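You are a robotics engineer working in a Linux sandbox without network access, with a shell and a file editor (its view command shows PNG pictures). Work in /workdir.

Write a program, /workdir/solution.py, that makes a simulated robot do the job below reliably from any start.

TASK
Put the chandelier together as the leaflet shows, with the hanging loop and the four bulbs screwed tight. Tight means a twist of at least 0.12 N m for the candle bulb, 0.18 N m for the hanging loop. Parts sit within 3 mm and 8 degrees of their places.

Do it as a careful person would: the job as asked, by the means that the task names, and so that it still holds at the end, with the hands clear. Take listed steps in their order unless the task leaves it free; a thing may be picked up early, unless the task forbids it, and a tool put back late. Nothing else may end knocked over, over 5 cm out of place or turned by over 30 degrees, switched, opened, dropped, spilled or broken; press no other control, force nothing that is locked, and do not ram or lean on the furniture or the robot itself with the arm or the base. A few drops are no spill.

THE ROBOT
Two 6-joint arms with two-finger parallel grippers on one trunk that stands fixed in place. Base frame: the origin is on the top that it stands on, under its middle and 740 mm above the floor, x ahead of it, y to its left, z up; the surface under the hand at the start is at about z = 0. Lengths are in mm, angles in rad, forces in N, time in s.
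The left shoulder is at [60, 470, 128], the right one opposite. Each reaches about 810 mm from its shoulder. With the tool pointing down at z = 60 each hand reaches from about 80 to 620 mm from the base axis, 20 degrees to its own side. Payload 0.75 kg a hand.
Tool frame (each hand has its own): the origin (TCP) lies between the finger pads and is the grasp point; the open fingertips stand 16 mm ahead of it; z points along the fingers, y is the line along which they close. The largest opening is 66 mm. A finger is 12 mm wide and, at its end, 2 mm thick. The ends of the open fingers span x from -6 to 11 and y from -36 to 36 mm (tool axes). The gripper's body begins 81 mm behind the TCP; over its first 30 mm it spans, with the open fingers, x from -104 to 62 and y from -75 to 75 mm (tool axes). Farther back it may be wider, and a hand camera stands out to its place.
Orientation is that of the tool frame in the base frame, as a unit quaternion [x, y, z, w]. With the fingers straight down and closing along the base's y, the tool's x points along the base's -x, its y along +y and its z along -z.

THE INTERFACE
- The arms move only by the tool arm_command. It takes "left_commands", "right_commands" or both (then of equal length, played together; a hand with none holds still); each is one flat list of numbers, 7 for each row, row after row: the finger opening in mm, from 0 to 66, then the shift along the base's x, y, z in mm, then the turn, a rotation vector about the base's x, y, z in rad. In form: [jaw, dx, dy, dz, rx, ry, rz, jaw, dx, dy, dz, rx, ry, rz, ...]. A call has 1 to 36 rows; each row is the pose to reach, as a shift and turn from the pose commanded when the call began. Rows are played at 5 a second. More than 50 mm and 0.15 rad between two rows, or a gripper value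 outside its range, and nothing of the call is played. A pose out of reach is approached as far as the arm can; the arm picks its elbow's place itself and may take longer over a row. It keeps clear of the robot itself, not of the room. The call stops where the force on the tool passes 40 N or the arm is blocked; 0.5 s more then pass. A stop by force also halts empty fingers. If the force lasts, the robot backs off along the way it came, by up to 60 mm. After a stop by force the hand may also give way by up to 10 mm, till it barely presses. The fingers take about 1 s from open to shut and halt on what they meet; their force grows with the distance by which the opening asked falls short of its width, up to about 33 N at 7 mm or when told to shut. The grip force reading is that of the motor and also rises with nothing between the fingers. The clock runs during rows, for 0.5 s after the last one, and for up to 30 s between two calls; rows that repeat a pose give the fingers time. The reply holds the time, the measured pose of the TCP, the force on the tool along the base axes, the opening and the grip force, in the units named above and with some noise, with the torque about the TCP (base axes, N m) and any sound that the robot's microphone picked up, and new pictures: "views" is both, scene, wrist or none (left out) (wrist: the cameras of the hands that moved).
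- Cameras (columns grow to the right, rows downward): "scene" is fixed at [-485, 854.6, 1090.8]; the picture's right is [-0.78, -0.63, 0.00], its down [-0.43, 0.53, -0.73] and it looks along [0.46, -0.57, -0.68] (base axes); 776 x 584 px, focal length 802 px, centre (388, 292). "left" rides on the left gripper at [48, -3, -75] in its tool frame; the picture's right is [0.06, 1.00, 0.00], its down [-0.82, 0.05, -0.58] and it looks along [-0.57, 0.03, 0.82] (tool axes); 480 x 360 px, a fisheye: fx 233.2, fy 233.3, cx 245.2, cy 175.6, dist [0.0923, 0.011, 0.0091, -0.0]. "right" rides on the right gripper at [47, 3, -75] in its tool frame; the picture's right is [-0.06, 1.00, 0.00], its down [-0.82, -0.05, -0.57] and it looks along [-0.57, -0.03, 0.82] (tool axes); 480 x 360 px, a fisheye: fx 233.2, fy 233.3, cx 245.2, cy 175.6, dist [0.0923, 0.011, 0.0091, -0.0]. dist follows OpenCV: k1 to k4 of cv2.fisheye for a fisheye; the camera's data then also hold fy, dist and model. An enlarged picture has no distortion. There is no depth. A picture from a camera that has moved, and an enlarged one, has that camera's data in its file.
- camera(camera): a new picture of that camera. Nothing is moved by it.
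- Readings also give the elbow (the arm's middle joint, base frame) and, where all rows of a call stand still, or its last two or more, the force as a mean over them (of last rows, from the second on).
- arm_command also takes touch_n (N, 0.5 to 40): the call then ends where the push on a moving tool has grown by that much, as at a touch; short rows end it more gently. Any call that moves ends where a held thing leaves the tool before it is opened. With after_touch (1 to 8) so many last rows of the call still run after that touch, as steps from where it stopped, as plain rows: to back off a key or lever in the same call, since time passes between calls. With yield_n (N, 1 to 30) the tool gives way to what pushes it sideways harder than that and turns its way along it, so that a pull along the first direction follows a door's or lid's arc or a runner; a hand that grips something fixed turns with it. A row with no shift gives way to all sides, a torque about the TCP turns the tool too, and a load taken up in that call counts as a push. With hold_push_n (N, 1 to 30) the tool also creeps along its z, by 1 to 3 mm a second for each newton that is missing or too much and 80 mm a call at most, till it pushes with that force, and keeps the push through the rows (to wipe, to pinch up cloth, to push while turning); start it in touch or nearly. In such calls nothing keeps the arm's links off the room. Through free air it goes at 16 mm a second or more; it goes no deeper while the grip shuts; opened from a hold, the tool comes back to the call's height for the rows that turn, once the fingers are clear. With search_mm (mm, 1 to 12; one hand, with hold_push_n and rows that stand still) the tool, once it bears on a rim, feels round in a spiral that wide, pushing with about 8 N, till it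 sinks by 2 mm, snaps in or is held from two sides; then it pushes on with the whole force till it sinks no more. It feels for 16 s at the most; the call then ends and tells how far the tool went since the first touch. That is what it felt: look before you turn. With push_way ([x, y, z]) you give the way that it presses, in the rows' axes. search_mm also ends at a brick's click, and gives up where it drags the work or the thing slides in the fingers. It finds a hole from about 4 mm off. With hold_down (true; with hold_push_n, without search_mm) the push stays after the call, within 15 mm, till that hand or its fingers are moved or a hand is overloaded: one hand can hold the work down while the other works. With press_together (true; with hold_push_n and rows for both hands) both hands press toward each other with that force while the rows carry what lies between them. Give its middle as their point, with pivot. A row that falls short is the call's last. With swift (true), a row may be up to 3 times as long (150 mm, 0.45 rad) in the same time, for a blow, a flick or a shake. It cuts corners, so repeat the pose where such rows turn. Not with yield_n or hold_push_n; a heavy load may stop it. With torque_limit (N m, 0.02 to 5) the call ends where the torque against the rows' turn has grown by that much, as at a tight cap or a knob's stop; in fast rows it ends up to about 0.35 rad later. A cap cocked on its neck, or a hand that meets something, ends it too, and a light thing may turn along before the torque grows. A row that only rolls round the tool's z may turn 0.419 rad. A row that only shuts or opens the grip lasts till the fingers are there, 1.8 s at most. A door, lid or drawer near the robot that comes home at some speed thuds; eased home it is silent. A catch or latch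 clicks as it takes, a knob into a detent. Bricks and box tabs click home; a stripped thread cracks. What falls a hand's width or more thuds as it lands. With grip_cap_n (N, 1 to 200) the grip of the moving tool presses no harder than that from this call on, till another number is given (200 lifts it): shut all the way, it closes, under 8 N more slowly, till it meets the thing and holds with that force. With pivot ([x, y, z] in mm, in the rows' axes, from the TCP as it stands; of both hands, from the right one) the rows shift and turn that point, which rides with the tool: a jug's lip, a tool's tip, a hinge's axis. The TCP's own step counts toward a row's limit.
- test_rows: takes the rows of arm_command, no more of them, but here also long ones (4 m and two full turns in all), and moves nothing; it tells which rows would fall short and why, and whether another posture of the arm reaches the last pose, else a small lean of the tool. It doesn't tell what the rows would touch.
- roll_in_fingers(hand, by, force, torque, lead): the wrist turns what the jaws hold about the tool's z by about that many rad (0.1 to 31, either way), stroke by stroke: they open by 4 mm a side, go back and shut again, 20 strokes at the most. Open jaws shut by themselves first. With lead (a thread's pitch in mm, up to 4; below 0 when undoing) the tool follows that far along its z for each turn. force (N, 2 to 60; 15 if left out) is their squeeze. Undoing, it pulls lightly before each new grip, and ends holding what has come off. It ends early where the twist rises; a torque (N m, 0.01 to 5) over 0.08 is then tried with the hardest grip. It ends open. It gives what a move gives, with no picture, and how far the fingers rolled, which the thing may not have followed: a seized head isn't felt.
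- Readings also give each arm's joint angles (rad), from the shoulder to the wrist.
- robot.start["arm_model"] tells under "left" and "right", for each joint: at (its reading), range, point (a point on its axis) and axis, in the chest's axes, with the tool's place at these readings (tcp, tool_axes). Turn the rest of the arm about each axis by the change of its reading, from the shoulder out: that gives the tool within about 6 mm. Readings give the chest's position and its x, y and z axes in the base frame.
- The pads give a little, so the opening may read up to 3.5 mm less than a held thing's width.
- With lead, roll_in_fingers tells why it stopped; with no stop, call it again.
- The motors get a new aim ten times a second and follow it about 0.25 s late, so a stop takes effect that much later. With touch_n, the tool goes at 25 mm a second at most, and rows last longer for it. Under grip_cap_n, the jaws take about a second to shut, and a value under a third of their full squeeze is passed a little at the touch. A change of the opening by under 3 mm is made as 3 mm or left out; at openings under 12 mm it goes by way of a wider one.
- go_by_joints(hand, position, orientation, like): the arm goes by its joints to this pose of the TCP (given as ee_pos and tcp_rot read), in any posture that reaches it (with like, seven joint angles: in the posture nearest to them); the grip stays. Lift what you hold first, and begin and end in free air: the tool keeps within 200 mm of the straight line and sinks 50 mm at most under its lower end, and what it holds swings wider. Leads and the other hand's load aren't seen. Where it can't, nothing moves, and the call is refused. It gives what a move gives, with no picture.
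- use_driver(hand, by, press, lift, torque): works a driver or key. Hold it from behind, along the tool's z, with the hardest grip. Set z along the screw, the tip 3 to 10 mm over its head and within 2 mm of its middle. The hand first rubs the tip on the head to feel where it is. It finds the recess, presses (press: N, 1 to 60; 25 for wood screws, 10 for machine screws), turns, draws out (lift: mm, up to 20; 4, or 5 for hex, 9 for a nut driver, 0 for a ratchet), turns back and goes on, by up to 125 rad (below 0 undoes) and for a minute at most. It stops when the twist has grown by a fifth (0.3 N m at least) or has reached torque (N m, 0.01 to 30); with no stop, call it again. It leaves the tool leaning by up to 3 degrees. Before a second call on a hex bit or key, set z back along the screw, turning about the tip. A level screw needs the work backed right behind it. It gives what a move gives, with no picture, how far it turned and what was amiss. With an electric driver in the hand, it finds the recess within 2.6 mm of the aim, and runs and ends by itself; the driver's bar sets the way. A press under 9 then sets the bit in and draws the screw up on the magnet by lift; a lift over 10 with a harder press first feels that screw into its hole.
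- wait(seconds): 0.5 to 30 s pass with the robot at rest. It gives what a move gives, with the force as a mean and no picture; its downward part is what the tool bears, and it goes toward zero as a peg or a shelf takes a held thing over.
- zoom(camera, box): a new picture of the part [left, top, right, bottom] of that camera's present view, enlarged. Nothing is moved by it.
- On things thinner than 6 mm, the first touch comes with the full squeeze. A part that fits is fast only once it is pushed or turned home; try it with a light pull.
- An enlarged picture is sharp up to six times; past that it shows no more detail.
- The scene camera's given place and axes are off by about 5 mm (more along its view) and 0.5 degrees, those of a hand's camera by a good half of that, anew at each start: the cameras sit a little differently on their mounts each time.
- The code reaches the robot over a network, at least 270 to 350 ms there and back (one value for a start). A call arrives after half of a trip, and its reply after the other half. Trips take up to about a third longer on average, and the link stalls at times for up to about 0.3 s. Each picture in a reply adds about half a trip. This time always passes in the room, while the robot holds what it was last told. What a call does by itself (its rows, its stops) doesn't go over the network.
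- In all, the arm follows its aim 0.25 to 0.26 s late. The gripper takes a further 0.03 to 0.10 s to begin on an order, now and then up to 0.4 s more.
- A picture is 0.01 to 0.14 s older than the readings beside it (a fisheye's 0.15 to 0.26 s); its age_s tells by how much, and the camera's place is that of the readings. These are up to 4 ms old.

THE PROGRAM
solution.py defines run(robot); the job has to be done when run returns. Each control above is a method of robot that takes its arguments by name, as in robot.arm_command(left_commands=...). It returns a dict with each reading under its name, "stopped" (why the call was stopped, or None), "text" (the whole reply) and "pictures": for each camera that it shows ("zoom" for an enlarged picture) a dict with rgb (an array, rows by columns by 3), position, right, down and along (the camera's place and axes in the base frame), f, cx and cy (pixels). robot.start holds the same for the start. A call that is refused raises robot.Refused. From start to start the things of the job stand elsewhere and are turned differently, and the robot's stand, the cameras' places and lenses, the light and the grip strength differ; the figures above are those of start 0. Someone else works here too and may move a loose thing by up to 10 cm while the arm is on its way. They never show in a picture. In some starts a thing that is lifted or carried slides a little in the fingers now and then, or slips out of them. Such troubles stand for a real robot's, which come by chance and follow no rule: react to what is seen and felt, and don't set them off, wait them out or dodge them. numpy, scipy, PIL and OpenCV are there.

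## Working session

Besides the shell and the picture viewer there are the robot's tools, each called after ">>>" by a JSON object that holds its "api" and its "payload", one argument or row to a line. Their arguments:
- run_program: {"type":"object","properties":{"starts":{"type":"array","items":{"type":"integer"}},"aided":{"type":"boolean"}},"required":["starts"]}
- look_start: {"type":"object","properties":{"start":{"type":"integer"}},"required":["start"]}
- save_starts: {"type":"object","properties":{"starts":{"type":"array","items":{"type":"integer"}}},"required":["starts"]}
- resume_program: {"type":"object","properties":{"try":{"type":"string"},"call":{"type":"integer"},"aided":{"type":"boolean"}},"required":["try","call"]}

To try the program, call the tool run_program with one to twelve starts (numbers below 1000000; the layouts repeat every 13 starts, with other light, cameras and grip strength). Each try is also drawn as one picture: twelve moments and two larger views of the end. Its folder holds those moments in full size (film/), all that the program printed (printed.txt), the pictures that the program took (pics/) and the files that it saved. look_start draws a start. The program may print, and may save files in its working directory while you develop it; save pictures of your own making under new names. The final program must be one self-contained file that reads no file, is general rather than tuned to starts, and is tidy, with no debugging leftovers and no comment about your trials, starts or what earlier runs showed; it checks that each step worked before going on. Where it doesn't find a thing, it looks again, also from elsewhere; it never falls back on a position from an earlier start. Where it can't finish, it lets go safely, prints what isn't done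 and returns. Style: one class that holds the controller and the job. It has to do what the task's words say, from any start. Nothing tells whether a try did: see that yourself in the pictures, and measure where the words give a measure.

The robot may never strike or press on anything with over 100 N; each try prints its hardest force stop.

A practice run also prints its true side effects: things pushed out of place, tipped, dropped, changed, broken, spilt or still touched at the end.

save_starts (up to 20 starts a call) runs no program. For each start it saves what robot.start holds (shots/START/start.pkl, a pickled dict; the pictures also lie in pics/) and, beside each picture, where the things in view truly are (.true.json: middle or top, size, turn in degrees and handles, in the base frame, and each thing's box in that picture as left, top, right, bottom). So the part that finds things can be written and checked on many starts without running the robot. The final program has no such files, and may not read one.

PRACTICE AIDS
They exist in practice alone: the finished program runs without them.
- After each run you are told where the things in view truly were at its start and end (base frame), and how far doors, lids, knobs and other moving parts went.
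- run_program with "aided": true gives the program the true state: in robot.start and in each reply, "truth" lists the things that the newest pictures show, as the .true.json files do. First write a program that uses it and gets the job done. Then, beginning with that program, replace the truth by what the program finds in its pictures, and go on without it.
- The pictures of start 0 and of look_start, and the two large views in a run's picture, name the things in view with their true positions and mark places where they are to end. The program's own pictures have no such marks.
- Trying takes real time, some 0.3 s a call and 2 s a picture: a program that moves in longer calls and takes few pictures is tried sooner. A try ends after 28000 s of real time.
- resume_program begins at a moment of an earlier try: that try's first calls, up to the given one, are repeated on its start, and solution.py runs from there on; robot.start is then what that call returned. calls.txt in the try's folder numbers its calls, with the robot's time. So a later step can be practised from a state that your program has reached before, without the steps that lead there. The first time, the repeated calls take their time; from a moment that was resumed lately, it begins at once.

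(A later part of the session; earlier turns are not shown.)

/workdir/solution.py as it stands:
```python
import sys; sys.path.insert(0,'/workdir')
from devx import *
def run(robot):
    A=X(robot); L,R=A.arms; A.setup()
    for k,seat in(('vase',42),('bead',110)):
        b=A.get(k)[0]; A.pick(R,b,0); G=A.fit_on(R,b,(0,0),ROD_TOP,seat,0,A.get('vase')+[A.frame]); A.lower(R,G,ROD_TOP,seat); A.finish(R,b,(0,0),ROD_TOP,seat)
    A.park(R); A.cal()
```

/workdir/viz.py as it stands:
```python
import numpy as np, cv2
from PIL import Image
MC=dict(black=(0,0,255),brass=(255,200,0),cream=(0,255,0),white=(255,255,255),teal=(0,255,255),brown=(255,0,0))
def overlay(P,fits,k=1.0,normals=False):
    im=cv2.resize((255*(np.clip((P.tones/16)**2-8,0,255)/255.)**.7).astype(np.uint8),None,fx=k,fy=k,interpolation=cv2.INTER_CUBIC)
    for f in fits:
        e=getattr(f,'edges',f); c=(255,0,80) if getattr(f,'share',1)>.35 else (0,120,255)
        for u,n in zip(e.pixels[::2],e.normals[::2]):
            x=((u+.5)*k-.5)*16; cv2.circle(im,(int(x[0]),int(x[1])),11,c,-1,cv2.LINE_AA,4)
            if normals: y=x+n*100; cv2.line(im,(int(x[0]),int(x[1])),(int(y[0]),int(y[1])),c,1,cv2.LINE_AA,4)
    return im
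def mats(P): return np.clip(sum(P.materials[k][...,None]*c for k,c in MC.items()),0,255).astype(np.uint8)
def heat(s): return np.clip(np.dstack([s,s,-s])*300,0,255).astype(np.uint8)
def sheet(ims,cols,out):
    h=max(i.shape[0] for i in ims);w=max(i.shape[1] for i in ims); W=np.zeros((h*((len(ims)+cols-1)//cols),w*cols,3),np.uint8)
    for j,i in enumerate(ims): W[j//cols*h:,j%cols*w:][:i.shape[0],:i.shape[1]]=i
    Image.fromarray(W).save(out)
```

```bash
cd /workdir && ls && cat build.sh && wc -l src/*.py devx.py devrun.py solution.py
```

```text
__pycache__
build.sh
core.py
devlog.py
devrun.py
devx.py
dv.py
e1.py
fit.py
mont.py
old
ov.py
pics
plot.py
rd.py
runs
shots
solution.py
src
start0
tmp
viz.py
#!/bin/bash
cd /workdir; cat src/p[0-9]_*.py > core.py
  100 src/p1_geometry.py
  128 src/p2_shapes.py
  214 src/p3_pictures.py
   22 src/p4_const.py
  225 src/p5_estimate.py
  146 src/p6_motion.py
   21 src/p7_survey.py
   77 src/p8_handle.py
   45 devx.py
   35 devrun.py
    7 solution.py
 1020 total
```

```bash
cd /workdir && cat src/p1_geometry.py src/p2_shapes.py src/p3_pictures.py src/p4_const.py
```

```text
"""Puts the chandelier together with two arms and their hand cameras.

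Every picture is matched against models of the parts. One Kalman filter turns the matches into the
places of the parts, their places in the fingers, and the errors of the joints and camera mounts.
Poses are 4 x 4 matrices in the base frame; lengths are in mm and angles in rad.
"""
from types import SimpleNamespace as Record

import cv2
import numpy as np
from scipy.spatial.transform import Rotation

UP = np.array([0.0, 0.0, 1.0])


# ---------------------------------------------------------------- Poses

def turn(vector):
    return Rotation.from_rotvec(vector).as_matrix()


def turn_vector(matrix):
    return Rotation.from_matrix(matrix).as_rotvec()


def unit(vectors):
    return vectors / np.linalg.norm(vectors, axis=-1, keepdims=True)


def pose(position=(0, 0, 0), axes=np.eye(3)):
    matrix = np.eye(4)
    matrix[:3, :3], matrix[:3, 3] = axes, position
    return matrix


def inverse(matrix):
    return pose(-matrix[:3, 3] @ matrix[:3, :3], matrix[:3, :3].T)


def apply(matrix, points):
    return np.asarray(points) @ matrix[:3, :3].T + matrix[:3, 3]


def raised(matrix, height):
    return pose(height * UP) @ matrix


def nudged(matrix, twist):
    """The pose shifted by twist[:3] and turned about its own origin by twist[3:]."""
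    return pose(matrix[:3, 3] + twist[:3], turn(twist[3:]) @ matrix[:3, :3])


def difference(a, b):
    """The twist that takes pose b to pose a."""
    return np.r_[a[:3, 3] - b[:3, 3], turn_vector(a[:3, :3] @ b[:3, :3].T)]


def line(start, goal, step, swing=0.1):
    """Evenly spaced poses from start to goal, the start left out."""
    twist = difference(goal, start)
    count = int(max(np.linalg.norm(twist[:3]) / step, np.linalg.norm(twist[3:]) / swing)) + 1
    return [nudged(start, twist * (k + 1) / count) for k in range(count)]


def carry(lever):
    """Maps the twist of a point to that of another point on the same body, 'lever' away."""
    matrix = np.eye(6)
    matrix[:3, 3:] = np.cross(np.eye(3), lever).T
    return matrix


def hand_axes(heading, lean):
    """Tool axes with the camera facing 'heading' and the fingers leaning that way from straight down."""
    return turn(heading * UP) @ turn([0, -lean, 0]) @ np.diag([-1.0, 1.0, -1.0])


def forward(arm, joints):
    """The tool's pose at these joint angles, its Jacobian and a point on each joint's axis."""
    link, axes, points = np.eye(4), [], []
    for point, axis, rotation in zip(arm.points, arm.axes, turn(arm.axes * (joints - arm.at)[:, None])):
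        axes.append(link[:3, :3] @ axis)
        points.append(apply(link, point))
        link = link @ pose(point - rotation @ point, rotation)
    tool, axes, points = link @ arm.home, np.array(axes), np.array(points)
    return tool, np.vstack([np.cross(axes, tool[:3, 3] - points).T, axes.T]), points


def solve(arm, tool, joints):
    """The joint angles for this pose of the tool, in the posture nearest to the given ones."""
    weights = np.array([1, 1, 1, 200, 200, 200])
    for _ in range(40):
        reached, jacobian, _ = forward(arm, joints)
        miss, jacobian = weights * difference(tool, reached), weights[:, None] * jacobian
        if np.linalg.norm(miss) < 0.01:
            break
        step = np.linalg.solve(jacobian.T @ jacobian + 4 * np.eye(6), jacobian.T @ miss)
        joints = joints + step * min(1, 0.4 / np.abs(step).max())
    return joints


# ---------------------------------------------------------------- Shapes

def turned(material, section, place=np.eye(4)):
    """A piece that is round about its z. The section is a loop of (radius, height, sharp edge)."""
    section = np.array(section, float)
    corners, sharp = section[:, :2], section[:, 2] > 0
    sides = np.roll(corners, -1, axis=0) - corners
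    normals = unit(sides[:, ::-1] * [1, -1])
    before = np.roll(normals, 1, axis=0)
    outward = (before + normals) / (1 + (before * normals).sum(1, keepdims=True))
    middle = (corners[:, 1].min() + corners[:, 1].max()) / 2
    around = np.arange(8) * np.pi / 4
    rims = [(corners[:, 0].max() * np.cos(a), corners[:, 0].max() * np.sin(a), z)
            for a in around for z in (corners[:, 1].min(), corners[:, 1].max())]
    return Record(material=material, place=place, rims=np.array(rims), corners=corners, sharp=sharp, sides=sides, normals=normals,
                  core=corners - 0.15 * outward * np.where(corners[:, :1] > 0, 1, [0, 1]), middle=middle * UP,
                  size=np.linalg.norm(corners - [0, middle], axis=1).max())


def hides(piece, points, eye):
    """Which of the points the piece hides from the eye, all in the piece's own axes."""
    way = eye - points
    (r, z), (dr, dz) = piece.core.T, (np.roll(piece.core, -1, axis=0) - piece.core).T
    dz = np.where(np.abs(dz) < 1e-3, 1e-3, dz)
    rise = np.where(np.abs(way[:, 2:]) < 1e-2, 1e-2, way[:, 2:])
    slant = way[:, :2] / rise
    level = points[:, None, :2] + slant[:, None] * (z - points[:, 2:])[..., None]
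    drift = slant[:, None] * dz[:, None]
    a = (drift ** 2).sum(-1) - dr ** 2 + 1e-12
    b = (level * drift).sum(-1) - r * dr
    square = b ** 2 - a * ((level ** 2).sum(-1) - r ** 2)
    hidden = np.zeros(len(points), bool)
    for sign in (-1, 1):
        share = (sign * np.sqrt(np.maximum(square, 0)) - b) / a
        ahead = (z + share * dz - points[:, 2:]) / rise
        hidden |= ((square > 0) & (share >= 0) & (share <= 1) & (ahead > 0) & (ahead < 1)).any(1)
    return hidden


def outline(piece, eye, spacing):
    """The edges that the eye sees, in the piece's own axes: points, their outward normals square
    to the line of sight, and whether the background lies beyond them."""
    distance, heading = np.hypot(eye[0], eye[1]), np.arctan2(eye[1], eye[0])
    lean = distance * piece.normals[:, 0]
    offset = (piece.normals * (piece.corners - [0, eye[2]])).sum(1)
    rows = []
    for i, (r, z) in enumerate(piece.corners):
        if r > 0:
            count = int(np.clip(2 * np.pi * r / spacing, 12, 120))
            angle = (np.arange(count) + 0.5) * 2 * np.pi / count
            faces = [lean[k] * np.cos(angle) > offset[k] for k in (i - 1, i)]
            convex = piece.sides[i - 1] @ piece.normals[i] > 0
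            angle = angle[(faces[0] != faces[1]) & convex | faces[0] & faces[1] & piece.sharp[i]]
            rim = [r, z, *(piece.normals[i - 1] + piece.normals[i]), 0, 1, 0]
            rows += [[a, *rim] for a in angle]
        if lean[i] > abs(offset[i]):
            count = int(np.linalg.norm(piece.sides[i]) / spacing + 0.5)
            angle, flank = np.arccos(offset[i] / lean[i]), [*piece.normals[i], piece.sides[i, 0], 0, piece.sides[i, 1]]
            rows += [[a, *(piece.corners[i] + (k + 0.5) / count * piece.sides[i]), *flank]
                     for k in range(count) for a in (-angle, angle)]
    angle, r, z, out_r, out_z, way_r, way_around, way_z = np.reshape(rows, (-1, 8)).T[..., None]
    radial = np.hstack([np.cos(angle + heading), np.sin(angle + heading), 0 * angle])
    points = r * radial + z * UP
    normals = unit(np.cross(points - eye, way_r * radial + way_around * np.cross(UP, radial) + way_z * UP))
    normals *= np.where((normals * (out_r * radial + out_z * UP)).sum(1, keepdims=True) < 0, -1, 1)
    seen = ~hides(piece, points, eye)
    points, normals = points[seen], normals[seen]
    return points, normals, ~hides(piece, eye + 3 * (points + 0.6 * normals - eye), eye)


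POSTS = [pose((88.39 * x, 88.39 * y, 0)) for x, y in ((1, 1), (-1, 1), (-1, -1), (1, -1))]
SHOULDER, POST_TOP, ROD_TOP = 42.0, 113.0, 150.7
HUB = turned("brass", [(0, 0, 0), (27, 0, 0), (33.3, 10, 1), (33.3, 25.5, 1), (19, 36, 0), (20, 36, 1),
                       (20, SHOULDER, 1), (0, SHOULDER, 0)])
POST = [(0, SHOULDER, 0), (9.5, SHOULDER, 1), (9.5, POST_TOP - 1, 0), (8.5, POST_TOP, 0), (7.2, POST_TOP, 0),
        (6.2, POST_TOP - 1, 1), (6.2, POST_TOP - 15, 0), (0, POST_TOP - 15, 0)]
FLANGE = [(0, SHOULDER - 3, 0), (16, SHOULDER - 3, 1), (16, SHOULDER, 1), (0, SHOULDER, 0)]
RING = [(16 + 3.45 * np.cos(a), 3.45 * np.sin(a), 0) for a in np.arange(12) * np.pi / 6]
PIECES = {
    "frame": [HUB, *[turned("black", POST, place) for place in POSTS],
              *[turned("brass", FLANGE, place) for place in POSTS],
              turned(None, [(0, SHOULDER, 0), (5, SHOULDER, 0), (5, 138, 0), (0, 138, 0)]),
              turned("brass", [(0, 138, 0), (5, 138, 1), (5, ROD_TOP - 1.5, 1), (3.9, ROD_TOP, 1), (0, ROD_TOP, 0)])],
    "vase": [turned("teal", [(5.5, 0, 0), (18, 0, 0), (24.3, 8, 0), (27.2, 16, 0), (27.1, 26, 0), (24.4, 38, 0),
                             (18.7, 52, 0), (13, 68, 1), (6.5, 68, 1), (5.5, 67, 1)])],
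    "bead": [turned("brown", [(5.5, 0, 0), (11, 0, 0), (15.9, 5, 0), (17.3, 11, 0), (17.3, 17, 0), (15.9, 23, 0),
                              (11, 28, 1), (6.6, 28, 1), (5.5, 26.9, 1)])],
    "loop": [turned("brass", [(0, 0, 0), (13.4, 0, 1), (13.4, 15, 1), (8, 20, 1), (0, 20, 0)]),
             turned("brass", RING, pose((0, 0, 36), turn([np.pi / 2, 0, 0])))],
    "dish": [turned("brass", [(10.2, 0, 0), (21.5, 0, 1), (29, 7.5, 1), (29, 17, 1), (27.8, 17, 0), (27.8, 8.5, 1),
                              (21, 2.3, 1), (10.2, 2.3, 0)])],
    "collar": [turned("black", [(10.1, 0, 0), (15, 0, 0), (16.2, 2.3, 0), (16.2, 13.7, 0), (15, 16, 1), (11, 16, 1),
                                (10.1, 15.1, 1)])],
    "sleeve": [turned("cream", [(10.6, 0, 0), (13, 0, 1), (13, 50, 1), (10.6, 50, 1)])],
    "bulb": [turned("white", [(0, 12, 0), (8.8, 12, 1), (10.7, 20.3, 0), (16.9, 35, 0), (17.5, 42, 0),
                              (16.4, 58.8, 0), (11.5, 70.9, 0), (4.4, 86.4, 0), (2.5, 87.8, 0), (0, 87.8, 0)])],
}
COUNTS = {"vase": 1, "bead": 1, "loop": 1, "dish": 4, "collar": 4, "sleeve": 4, "bulb": 4}

# How each kind is held: its width, the height on it that is gripped, where that lies in the tool's axes, the force.
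GRIPS = {
    "vase": Record(width=54.4, height=23, point=(2, 0, 10), force=25),
    "bead": Record(width=34.6, height=14, point=(2, 0, 7), force=20),
    "loop": Record(width=26.8, height=10, point=(0, 0, 9), force=30),
    "dish": Record(width=58.0, height=12, point=(2, 0, 7.5), force=20),
    "collar": Record(width=32.4, height=10, point=(2, 0, 9.5), force=20),
    "sleeve": Record(width=26.0, height=34, point=(2, 0, 4), force=15),
    "bulb": Record(width=35.0, height=45, point=(0, 0, 4), force=15),
}

# The outline of a finger as its camera sees it, in the tool's axes, with y counted from its face.
FINGER = np.array([(12.8, 18, -14), (7.2, 3.2, 16), (7.2, 0, 16), (-2.25, 0, 16), (-21.1, 5.4, -34)])


def finger_outline(side, opening):
    return (FINGER + [0, opening / 2, 0]) * [1, side, 1]


def behind_fingers(points, eye, opening):
    """Which of the points a finger hides from the eye, all in the tool's axes."""
    rays, hidden = unit(points - eye), np.zeros(len(points), bool)
    for side in (-1, 1):
        corners = finger_outline(side, opening) - eye
        borders = side * unit(np.cross(corners[[1, 3, 4]], corners[[0, 2, 3]]))
        hidden |= (rays @ borders.T > -0.012).all(1) & (side * points[:, 1] > opening / 2 - 3)
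    return hidden


# ---------------------------------------------------------------- Pictures

def above(value, limit, width):
    """A soft threshold that goes from 0 to 1 within 'width' on either side of the limit."""
    return np.clip(0.5 + (value - limit) / (2 * width), 0, 1)


def lens(data):
    """The lens of a picture, with the camera's pose as the robot reads it."""
    axes = Rotation.from_matrix(np.column_stack([data["right"], data["down"], data["along"]])).as_matrix()
    return Record(pose=pose(data["position"], axes), size=np.array(data["rgb"].shape[1::-1]),
                  focal=np.array([data["f"], data.get("fy", data["f"])], float),
                  centre=np.array([data["cx"], data["cy"]]) - 0.5,
                  bend=np.r_[data["dist"][::-1], 1] if data.get("model") == "fisheye" else None)


def project(picture, points):
    local = (np.asarray(points, float) - picture.pose[:3, 3]) @ picture.pose[:3, :3]
    if picture.bend is None:
        return local[..., :2] / np.maximum(local[..., 2:], 1e-3) * picture.focal + picture.centre
    off = np.maximum(np.linalg.norm(local[..., :2], axis=-1, keepdims=True), 1e-9)
    angle = np.arctan2(off, local[..., 2:])
    bent = angle * np.polyval(picture.bend, np.minimum(angle, 1.4) ** 2)
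    return local[..., :2] / off * bent * picture.focal + picture.centre


def ground(picture, pixels, height=0.0):
    """Where the rays of these pixels meet a level plane."""
    flat = (np.asarray(pixels, float) - picture.centre) / picture.focal
    if picture.bend is not None:
        bent = angle = np.maximum(np.linalg.norm(flat, axis=-1, keepdims=True), 1e-9)
        for _ in range(8):
            angle = bent / np.polyval(picture.bend, angle ** 2)
        flat = flat / bent * np.tan(angle)
    rays = np.concatenate([flat, np.ones_like(flat[..., :1])], -1) @ picture.pose[:3, :3].T
    return picture.pose[:3, 3] + rays * (height - picture.pose[2, 3]) / np.minimum(rays[..., 2:], -1e-3)


def inside(picture, pixels, margin=4):
    return ((pixels >= margin) & (pixels <= picture.size - 1 - margin)).all(-1)


def in_workspace(points):
    return (points[..., 0] > -60) & (points[..., 0] < 480) & (np.abs(points[..., 1]) < 560)


def sample(image, pixels):
    flat = np.asarray(pixels, np.float32).reshape(-1, 2)
    block = np.resize(flat, (len(flat) // 1024 + 1, 1024, 2))
    values = cv2.remap(image, block, None, cv2.INTER_LINEAR, borderMode=cv2.BORDER_REPLICATE)
    return values.reshape(-1, *image.shape[2:])[:len(flat)].reshape(*pixels.shape[:-1], *image.shape[2:])


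def sort_colours(picture, rgb, wood):
    """Gives the picture a map of each material. Colours are taken relative to the table's wood,
    which is looked for near the colour it had before; that colour is returned."""
    rgb = np.asarray(rgb, np.float32)
    picture.tones = np.sqrt(cv2.GaussianBlur(rgb, (0, 0), 0.7) + 8) * 16
    logs = np.log(cv2.GaussianBlur(rgb, (0, 0), 0.9) + 12)
    colour = np.dstack([logs[..., 0] - logs[..., 1], logs[..., 1] - logs[..., 2], logs[..., 1]])
    grid = np.mgrid[2:picture.size[0]:6, 2:picture.size[1]:6].reshape(2, -1).T
    samples = colour[grid[:, 1], grid[:, 0]][in_workspace(ground(picture, grid))]
    wood, widths = (np.array([0.19, 0.33, 5.0]), (0.12, 0.07, 0.04)) if wood is None else (wood, (0.06, 0.04))
    for width in widths:
        alike = (np.abs(samples - wood) < [width, 2 * width, 0.7]).all(1)
        if alike.sum() > 200:
            wood = np.median(samples[alike], axis=0)
    red, yellow, light = np.moveaxis(colour - wood.astype(np.float32), -1, 0)
    pure_red, pure_yellow = red + 0.11 * light, yellow + 0.35 * light
    lit, pale = above(light, -1.15, 0.2), above(-pure_red, 0.04, 0.02) * above(red, -0.24, 0.04)
    picture.materials = {
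        "black": above(-light, 0.95, 0.3) * above(-yellow, -0.8, 0.2),
        "brass": above(pure_yellow, 0.3, 0.18) * lit * above(0.06 * yellow - red, -0.17, 0.04),
        "cream": pale * lit * above(pure_yellow, -0.15, 0.05),
        "white": pale * above(light, -0.5, 0.2) * above(-pure_yellow, 0.09, 0.04),
        "teal": above(-red, 0.17, 0.08) * above(yellow - 0.3 * red, -0.36, 0.06) * above(-light, -0.05, 0.15),
        "brown": (above(pure_red - 0.04 * yellow, 0.07, 0.03) * above(light, -1.45, 0.2)
                  * above(-pure_yellow, -0.65, 0.2)),
    }
    return wood


def edge_points(picture, material, points, normals, outer):
    """Edge points with their pixels, their normals in the picture, and their 'gain': how many
    pixels each moves along that normal for a millimetre along each base axis."""
    pixels = project(picture, points)
    slopes = np.stack([project(picture, points + 0.05 * axis) - pixels for axis in np.eye(3)], 1) / 0.05
    across = np.linalg.solve(slopes.transpose(0, 2, 1) @ slopes + 1e-9 * np.eye(2),
                             slopes.transpose(0, 2, 1) @ normals[..., None])[..., 0]
    scale = 1 / np.maximum(np.linalg.norm(across, axis=1, keepdims=True), 1e-9)
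    return Record(material=material, points=points, pixels=pixels, normals=across * scale,
                  gains=normals * scale, outer=outer)


def piece_edges(picture, piece, place, hidden=None, spacing=2.5):
    """The edges of a piece at this place. Those for which hidden(points) holds are left out."""
    eye = apply(inverse(place), picture.pose[:3, 3])
    spacing *= np.linalg.norm(eye - piece.middle) / picture.focal[0]
    points, normals, outer = outline(piece, eye, spacing)
    points, normals = apply(place, points), normals @ place[:3, :3].T
    seen = np.ones(len(points), bool) if hidden is None else inside(picture, project(picture, points)) & ~hidden(points)
    edges = edge_points(picture, piece.material, points[seen], normals[seen], outer[seen])
    edges.in_view = (seen & outer).sum() / max(outer.sum(), 1)
    return edges


def finger_edges(picture, tool, side, opening):
    corners, points, normals = apply(tool, finger_outline(side, opening)), [], []
    for start, count in ((0, 14), (2, 6), (3, 14)):
        way = corners[start + 1] - corners[start]
        points.append(corners[start] + (np.arange(count)[:, None] + 0.8) / (count + 0.6) * way)
        normals.append(side * unit(np.cross(points[-1] - picture.pose[:3, 3], way)))
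    points, normals = np.vstack(points), np.vstack(normals)
    seen = inside(picture, project(picture, points))
    return edge_points(picture, "black", points[seen], normals[seen], np.ones(seen.sum(), bool))


def across_edges(image, edges, reach):
    """The image along each edge's normal, pixel by pixel, smoothed along the edge."""
    line = edges.pixels[:, None] + np.arange(-reach, reach + 1)[:, None] * edges.normals[:, None]
    aside = edges.normals[:, None, ::-1] * [1.2, -1.2]
    return sum(sample(image, line + k * aside) for k in (-1, 0, 1)) / 3


def measure(picture, edges, reach):
    """Looks for the edges up to 'reach' pixels from where they are expected. Gives the share of the
    outline that was found, and the normal equations for a twist about the edges' middle."""
    span, rows = int(reach * 1.42) + 4, np.arange(len(edges.pixels))
    tones = across_edges(picture.tones, edges, span + 1)
    slope = np.linalg.norm(tones[:, 2:] - tones[:, :-2], axis=-1) / 2
    material = across_edges(picture.materials[edges.material], edges, span + 3)
    within, beyond = np.maximum(material[:, 1:-5], material[:, 2:-4]), (material[:, 5:-1] + material[:, 6:]) / 2
    evidence = slope / (slope + 4) * np.where(edges.outer[:, None], 0.15 + 0.85 * np.clip(within - beyond, 0, 1),
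                                              0.15 + 0.35 * np.maximum(within, beyond))

    steps = np.arange(-reach, reach + 0.1, 0.5 if reach < 4 else 1)
    shifts = np.stack(np.meshgrid(steps, steps), -1).reshape(-1, 2)
    part, whole = np.modf(shifts @ edges.normals.T + span)
    scores = (evidence[rows, whole.astype(int)] * (1 - part) + evidence[rows, whole.astype(int) + 1] * part).mean(1)
    shift = shifts[np.argmax(scores * (1 - 0.15 * (shifts ** 2).sum(1) / reach ** 2))]

    before, here, after = slope[:, :-2], slope[:, 1:-1], slope[:, 2:]
    offsets = np.arange(1 - span, span) + np.clip((after - before) / np.maximum(4 * here - 2 * (before + after), 1e-6),
                                                  -0.5, 0.5)
    merit = np.where((here > before) & (here >= after), evidence[:, 1:-1], 0)
    merit = merit * np.exp(-0.35 * (offsets - (edges.normals @ shift)[:, None]) ** 2)
    offsets, merit = offsets[rows, merit.argmax(1)], merit.max(1)
    trust = np.clip((merit - 0.08) / 0.4, 0, 1) * np.where(edges.outer, 1, 0.4)
    for _ in range(3):
        weights = trust / (1 + ((offsets - edges.normals @ shift) / 0.7) ** 2)
        weighted = edges.normals.T * weights
        shift = np.linalg.solve(weighted @ edges.normals + 0.1 * np.eye(2), weighted @ offsets + 0.1 * shift)
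    found = (np.abs(offsets - edges.normals @ shift) < 1.2) & (merit > 0.25)

    # All edges of a piece share errors: of its model, and of how far its colour bleeds outward.
    middle = edges.points.mean(0)
    pixel = np.linalg.norm(middle - picture.pose[:3, 3]) / picture.focal[0]
    shared = np.diag(np.r_[[0.05 + 0.12 * pixel] * 3, [0.012] * 3, 0.25 + 0.08 / pixel] ** 2)
    design = np.column_stack([edges.gains, np.cross(edges.points - middle, edges.gains), edges.outer])
    weighted = design.T * weights / 0.5 ** 2
    discount = np.linalg.inv(np.eye(7) + weighted @ design @ shared)
    return Record(share=found[edges.outer].mean(), middle=middle, shift=shift,
                  matrix=(discount @ weighted @ design)[:6, :6], vector=(discount @ weighted @ offsets)[:6])


def presence(picture, piece, stance, tile=40):
    """For each pixel, how well the piece fits with its middle there when it stands in this stance."""
    material, scores = picture.materials[piece.material], np.zeros(picture.size[::-1], np.float32)
    middle = apply(stance, piece.middle)
    for left, top in np.mgrid[:picture.size[0]:tile, :picture.size[1]:tile].reshape(2, -1).T:
        pixel = np.array([left, top]) + tile // 2
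        spot = ground(picture, pixel, middle[2])
        distance = np.linalg.norm(spot - picture.pose[:3, 3])
        if not in_workspace(spot) or distance < 2.5 * piece.size or distance > 4 * picture.focal[0]:
            continue
        edges = piece_edges(picture, piece, pose(spot - middle) @ stance)
        pixels, normals = edges.pixels[edges.outer] - pixel, edges.normals[edges.outer]
        half, depth = int(np.abs(pixels).max()) + 8, max(1.5, 1.5 * picture.focal[0] / distance)
        if half > 240 or depth > 7:
            continue
        kernel = np.zeros((2 * half + 1, 2 * half + 1), np.float32)
        for sign in (-1, 1):
            columns, rows = np.round(pixels + sign * depth * normals + half).astype(int).T
            np.add.at(kernel, (rows, columns), -sign / len(pixels))
        first, last = np.maximum([top - half, left - half], 0), np.array([top, left]) + tile + half
        patch = cv2.filter2D(material[first[0]:last[0], first[1]:last[1]], -1, kernel, borderType=cv2.BORDER_CONSTANT)
        scores[top:top + tile, left:left + tile] = patch[top - first[0]:, left - first[1]:][:tile, :tile]
    return scores


def peaks(scores, least):
    """The pixels of the local maxima, best first."""
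    rows, columns = np.nonzero((scores > least) & (scores == cv2.dilate(scores, np.ones((11, 11)))))
    return np.column_stack([columns, rows])[np.argsort(-scores[rows, columns])]


def find_frame(picture):
    """The pose of the frame that best explains the picture's hub and posts, and its score."""
    step = 3
    grid = np.mgrid[-60:480:step, -400:400:step, 0:1].astype(float)[..., 0].transpose(1, 2, 0)
    maps = []
    for piece in PIECES["frame"][:2]:
        pixels = project(picture, grid + piece.middle)
        maps.append(sample(presence(picture, piece, np.eye(4)), pixels) * inside(picture, pixels))
    hub, post = [(scores + 2 * cv2.dilate(scores, np.ones((5, 5)))) / 3 for scores in maps]
    best = (0, None)
    for heading in np.radians(np.arange(-45, 45, 2)):
        shifts = [np.round(-turn(heading * UP)[:2] @ place[:3, 3] / step).astype(int) for place in POSTS]
        scores = (2 * hub + sum(np.roll(post, shift, axis=(0, 1)) for shift in shifts)) / 6
        if scores.max() > best[0]:
            best = scores.max(), pose(grid.reshape(-1, 3)[scores.argmax()], turn(heading * UP))
    return best


# ---------------------------------------------------------------- The robot

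OPEN = 66.0
REACH = 580.0
HEADINGS = np.radians(np.arange(0, 360, 10))
WANDER = 0.002
SLACK = np.array([5.0, 8.0, 7.0, 1.5, 1.5, 3.0]) / 1000

# Balls (x, y, z, radius) that fill the hand, in the tool's axes; a finger's y counts from its face.
FINGER_BALLS = np.array([(0, 1.5, 13.5, 2.5), (5, 1.5, 13.5, 2.5), (-3, 3.5, 3, 4), (7, 3.5, 3, 4), (-6, 6, -10, 6),
                         (9, 6, -10, 6), (-9, 10, -30, 10), (12, 10, -30, 10), (-13, 14, -57, 15), (16, 14, -57, 15)])
HAND_BALLS = np.array([*[(x, y, -97, 17) for x in (-15, 15) for y in (-60, -30, 0, 30, 60)], (47, 0, -88, 17),
                       (-80, 0, -108, 28), (-50, 0, -120, 25), (0, 0, -130, 38), (0, 0, -170, 35), (0, 0, -200, 35)])

# Upright cylinders (x, y, radius, top) around the robot's leaning mast.
MAST = [(0, 0, 47, 60), (-8, 0, 40, 140), (-35, 0, 28, 230), (-65, 0, 28, 330), (-95, 0, 28, 430)]


class Setback(Exception):
    """A step did not work."""
```

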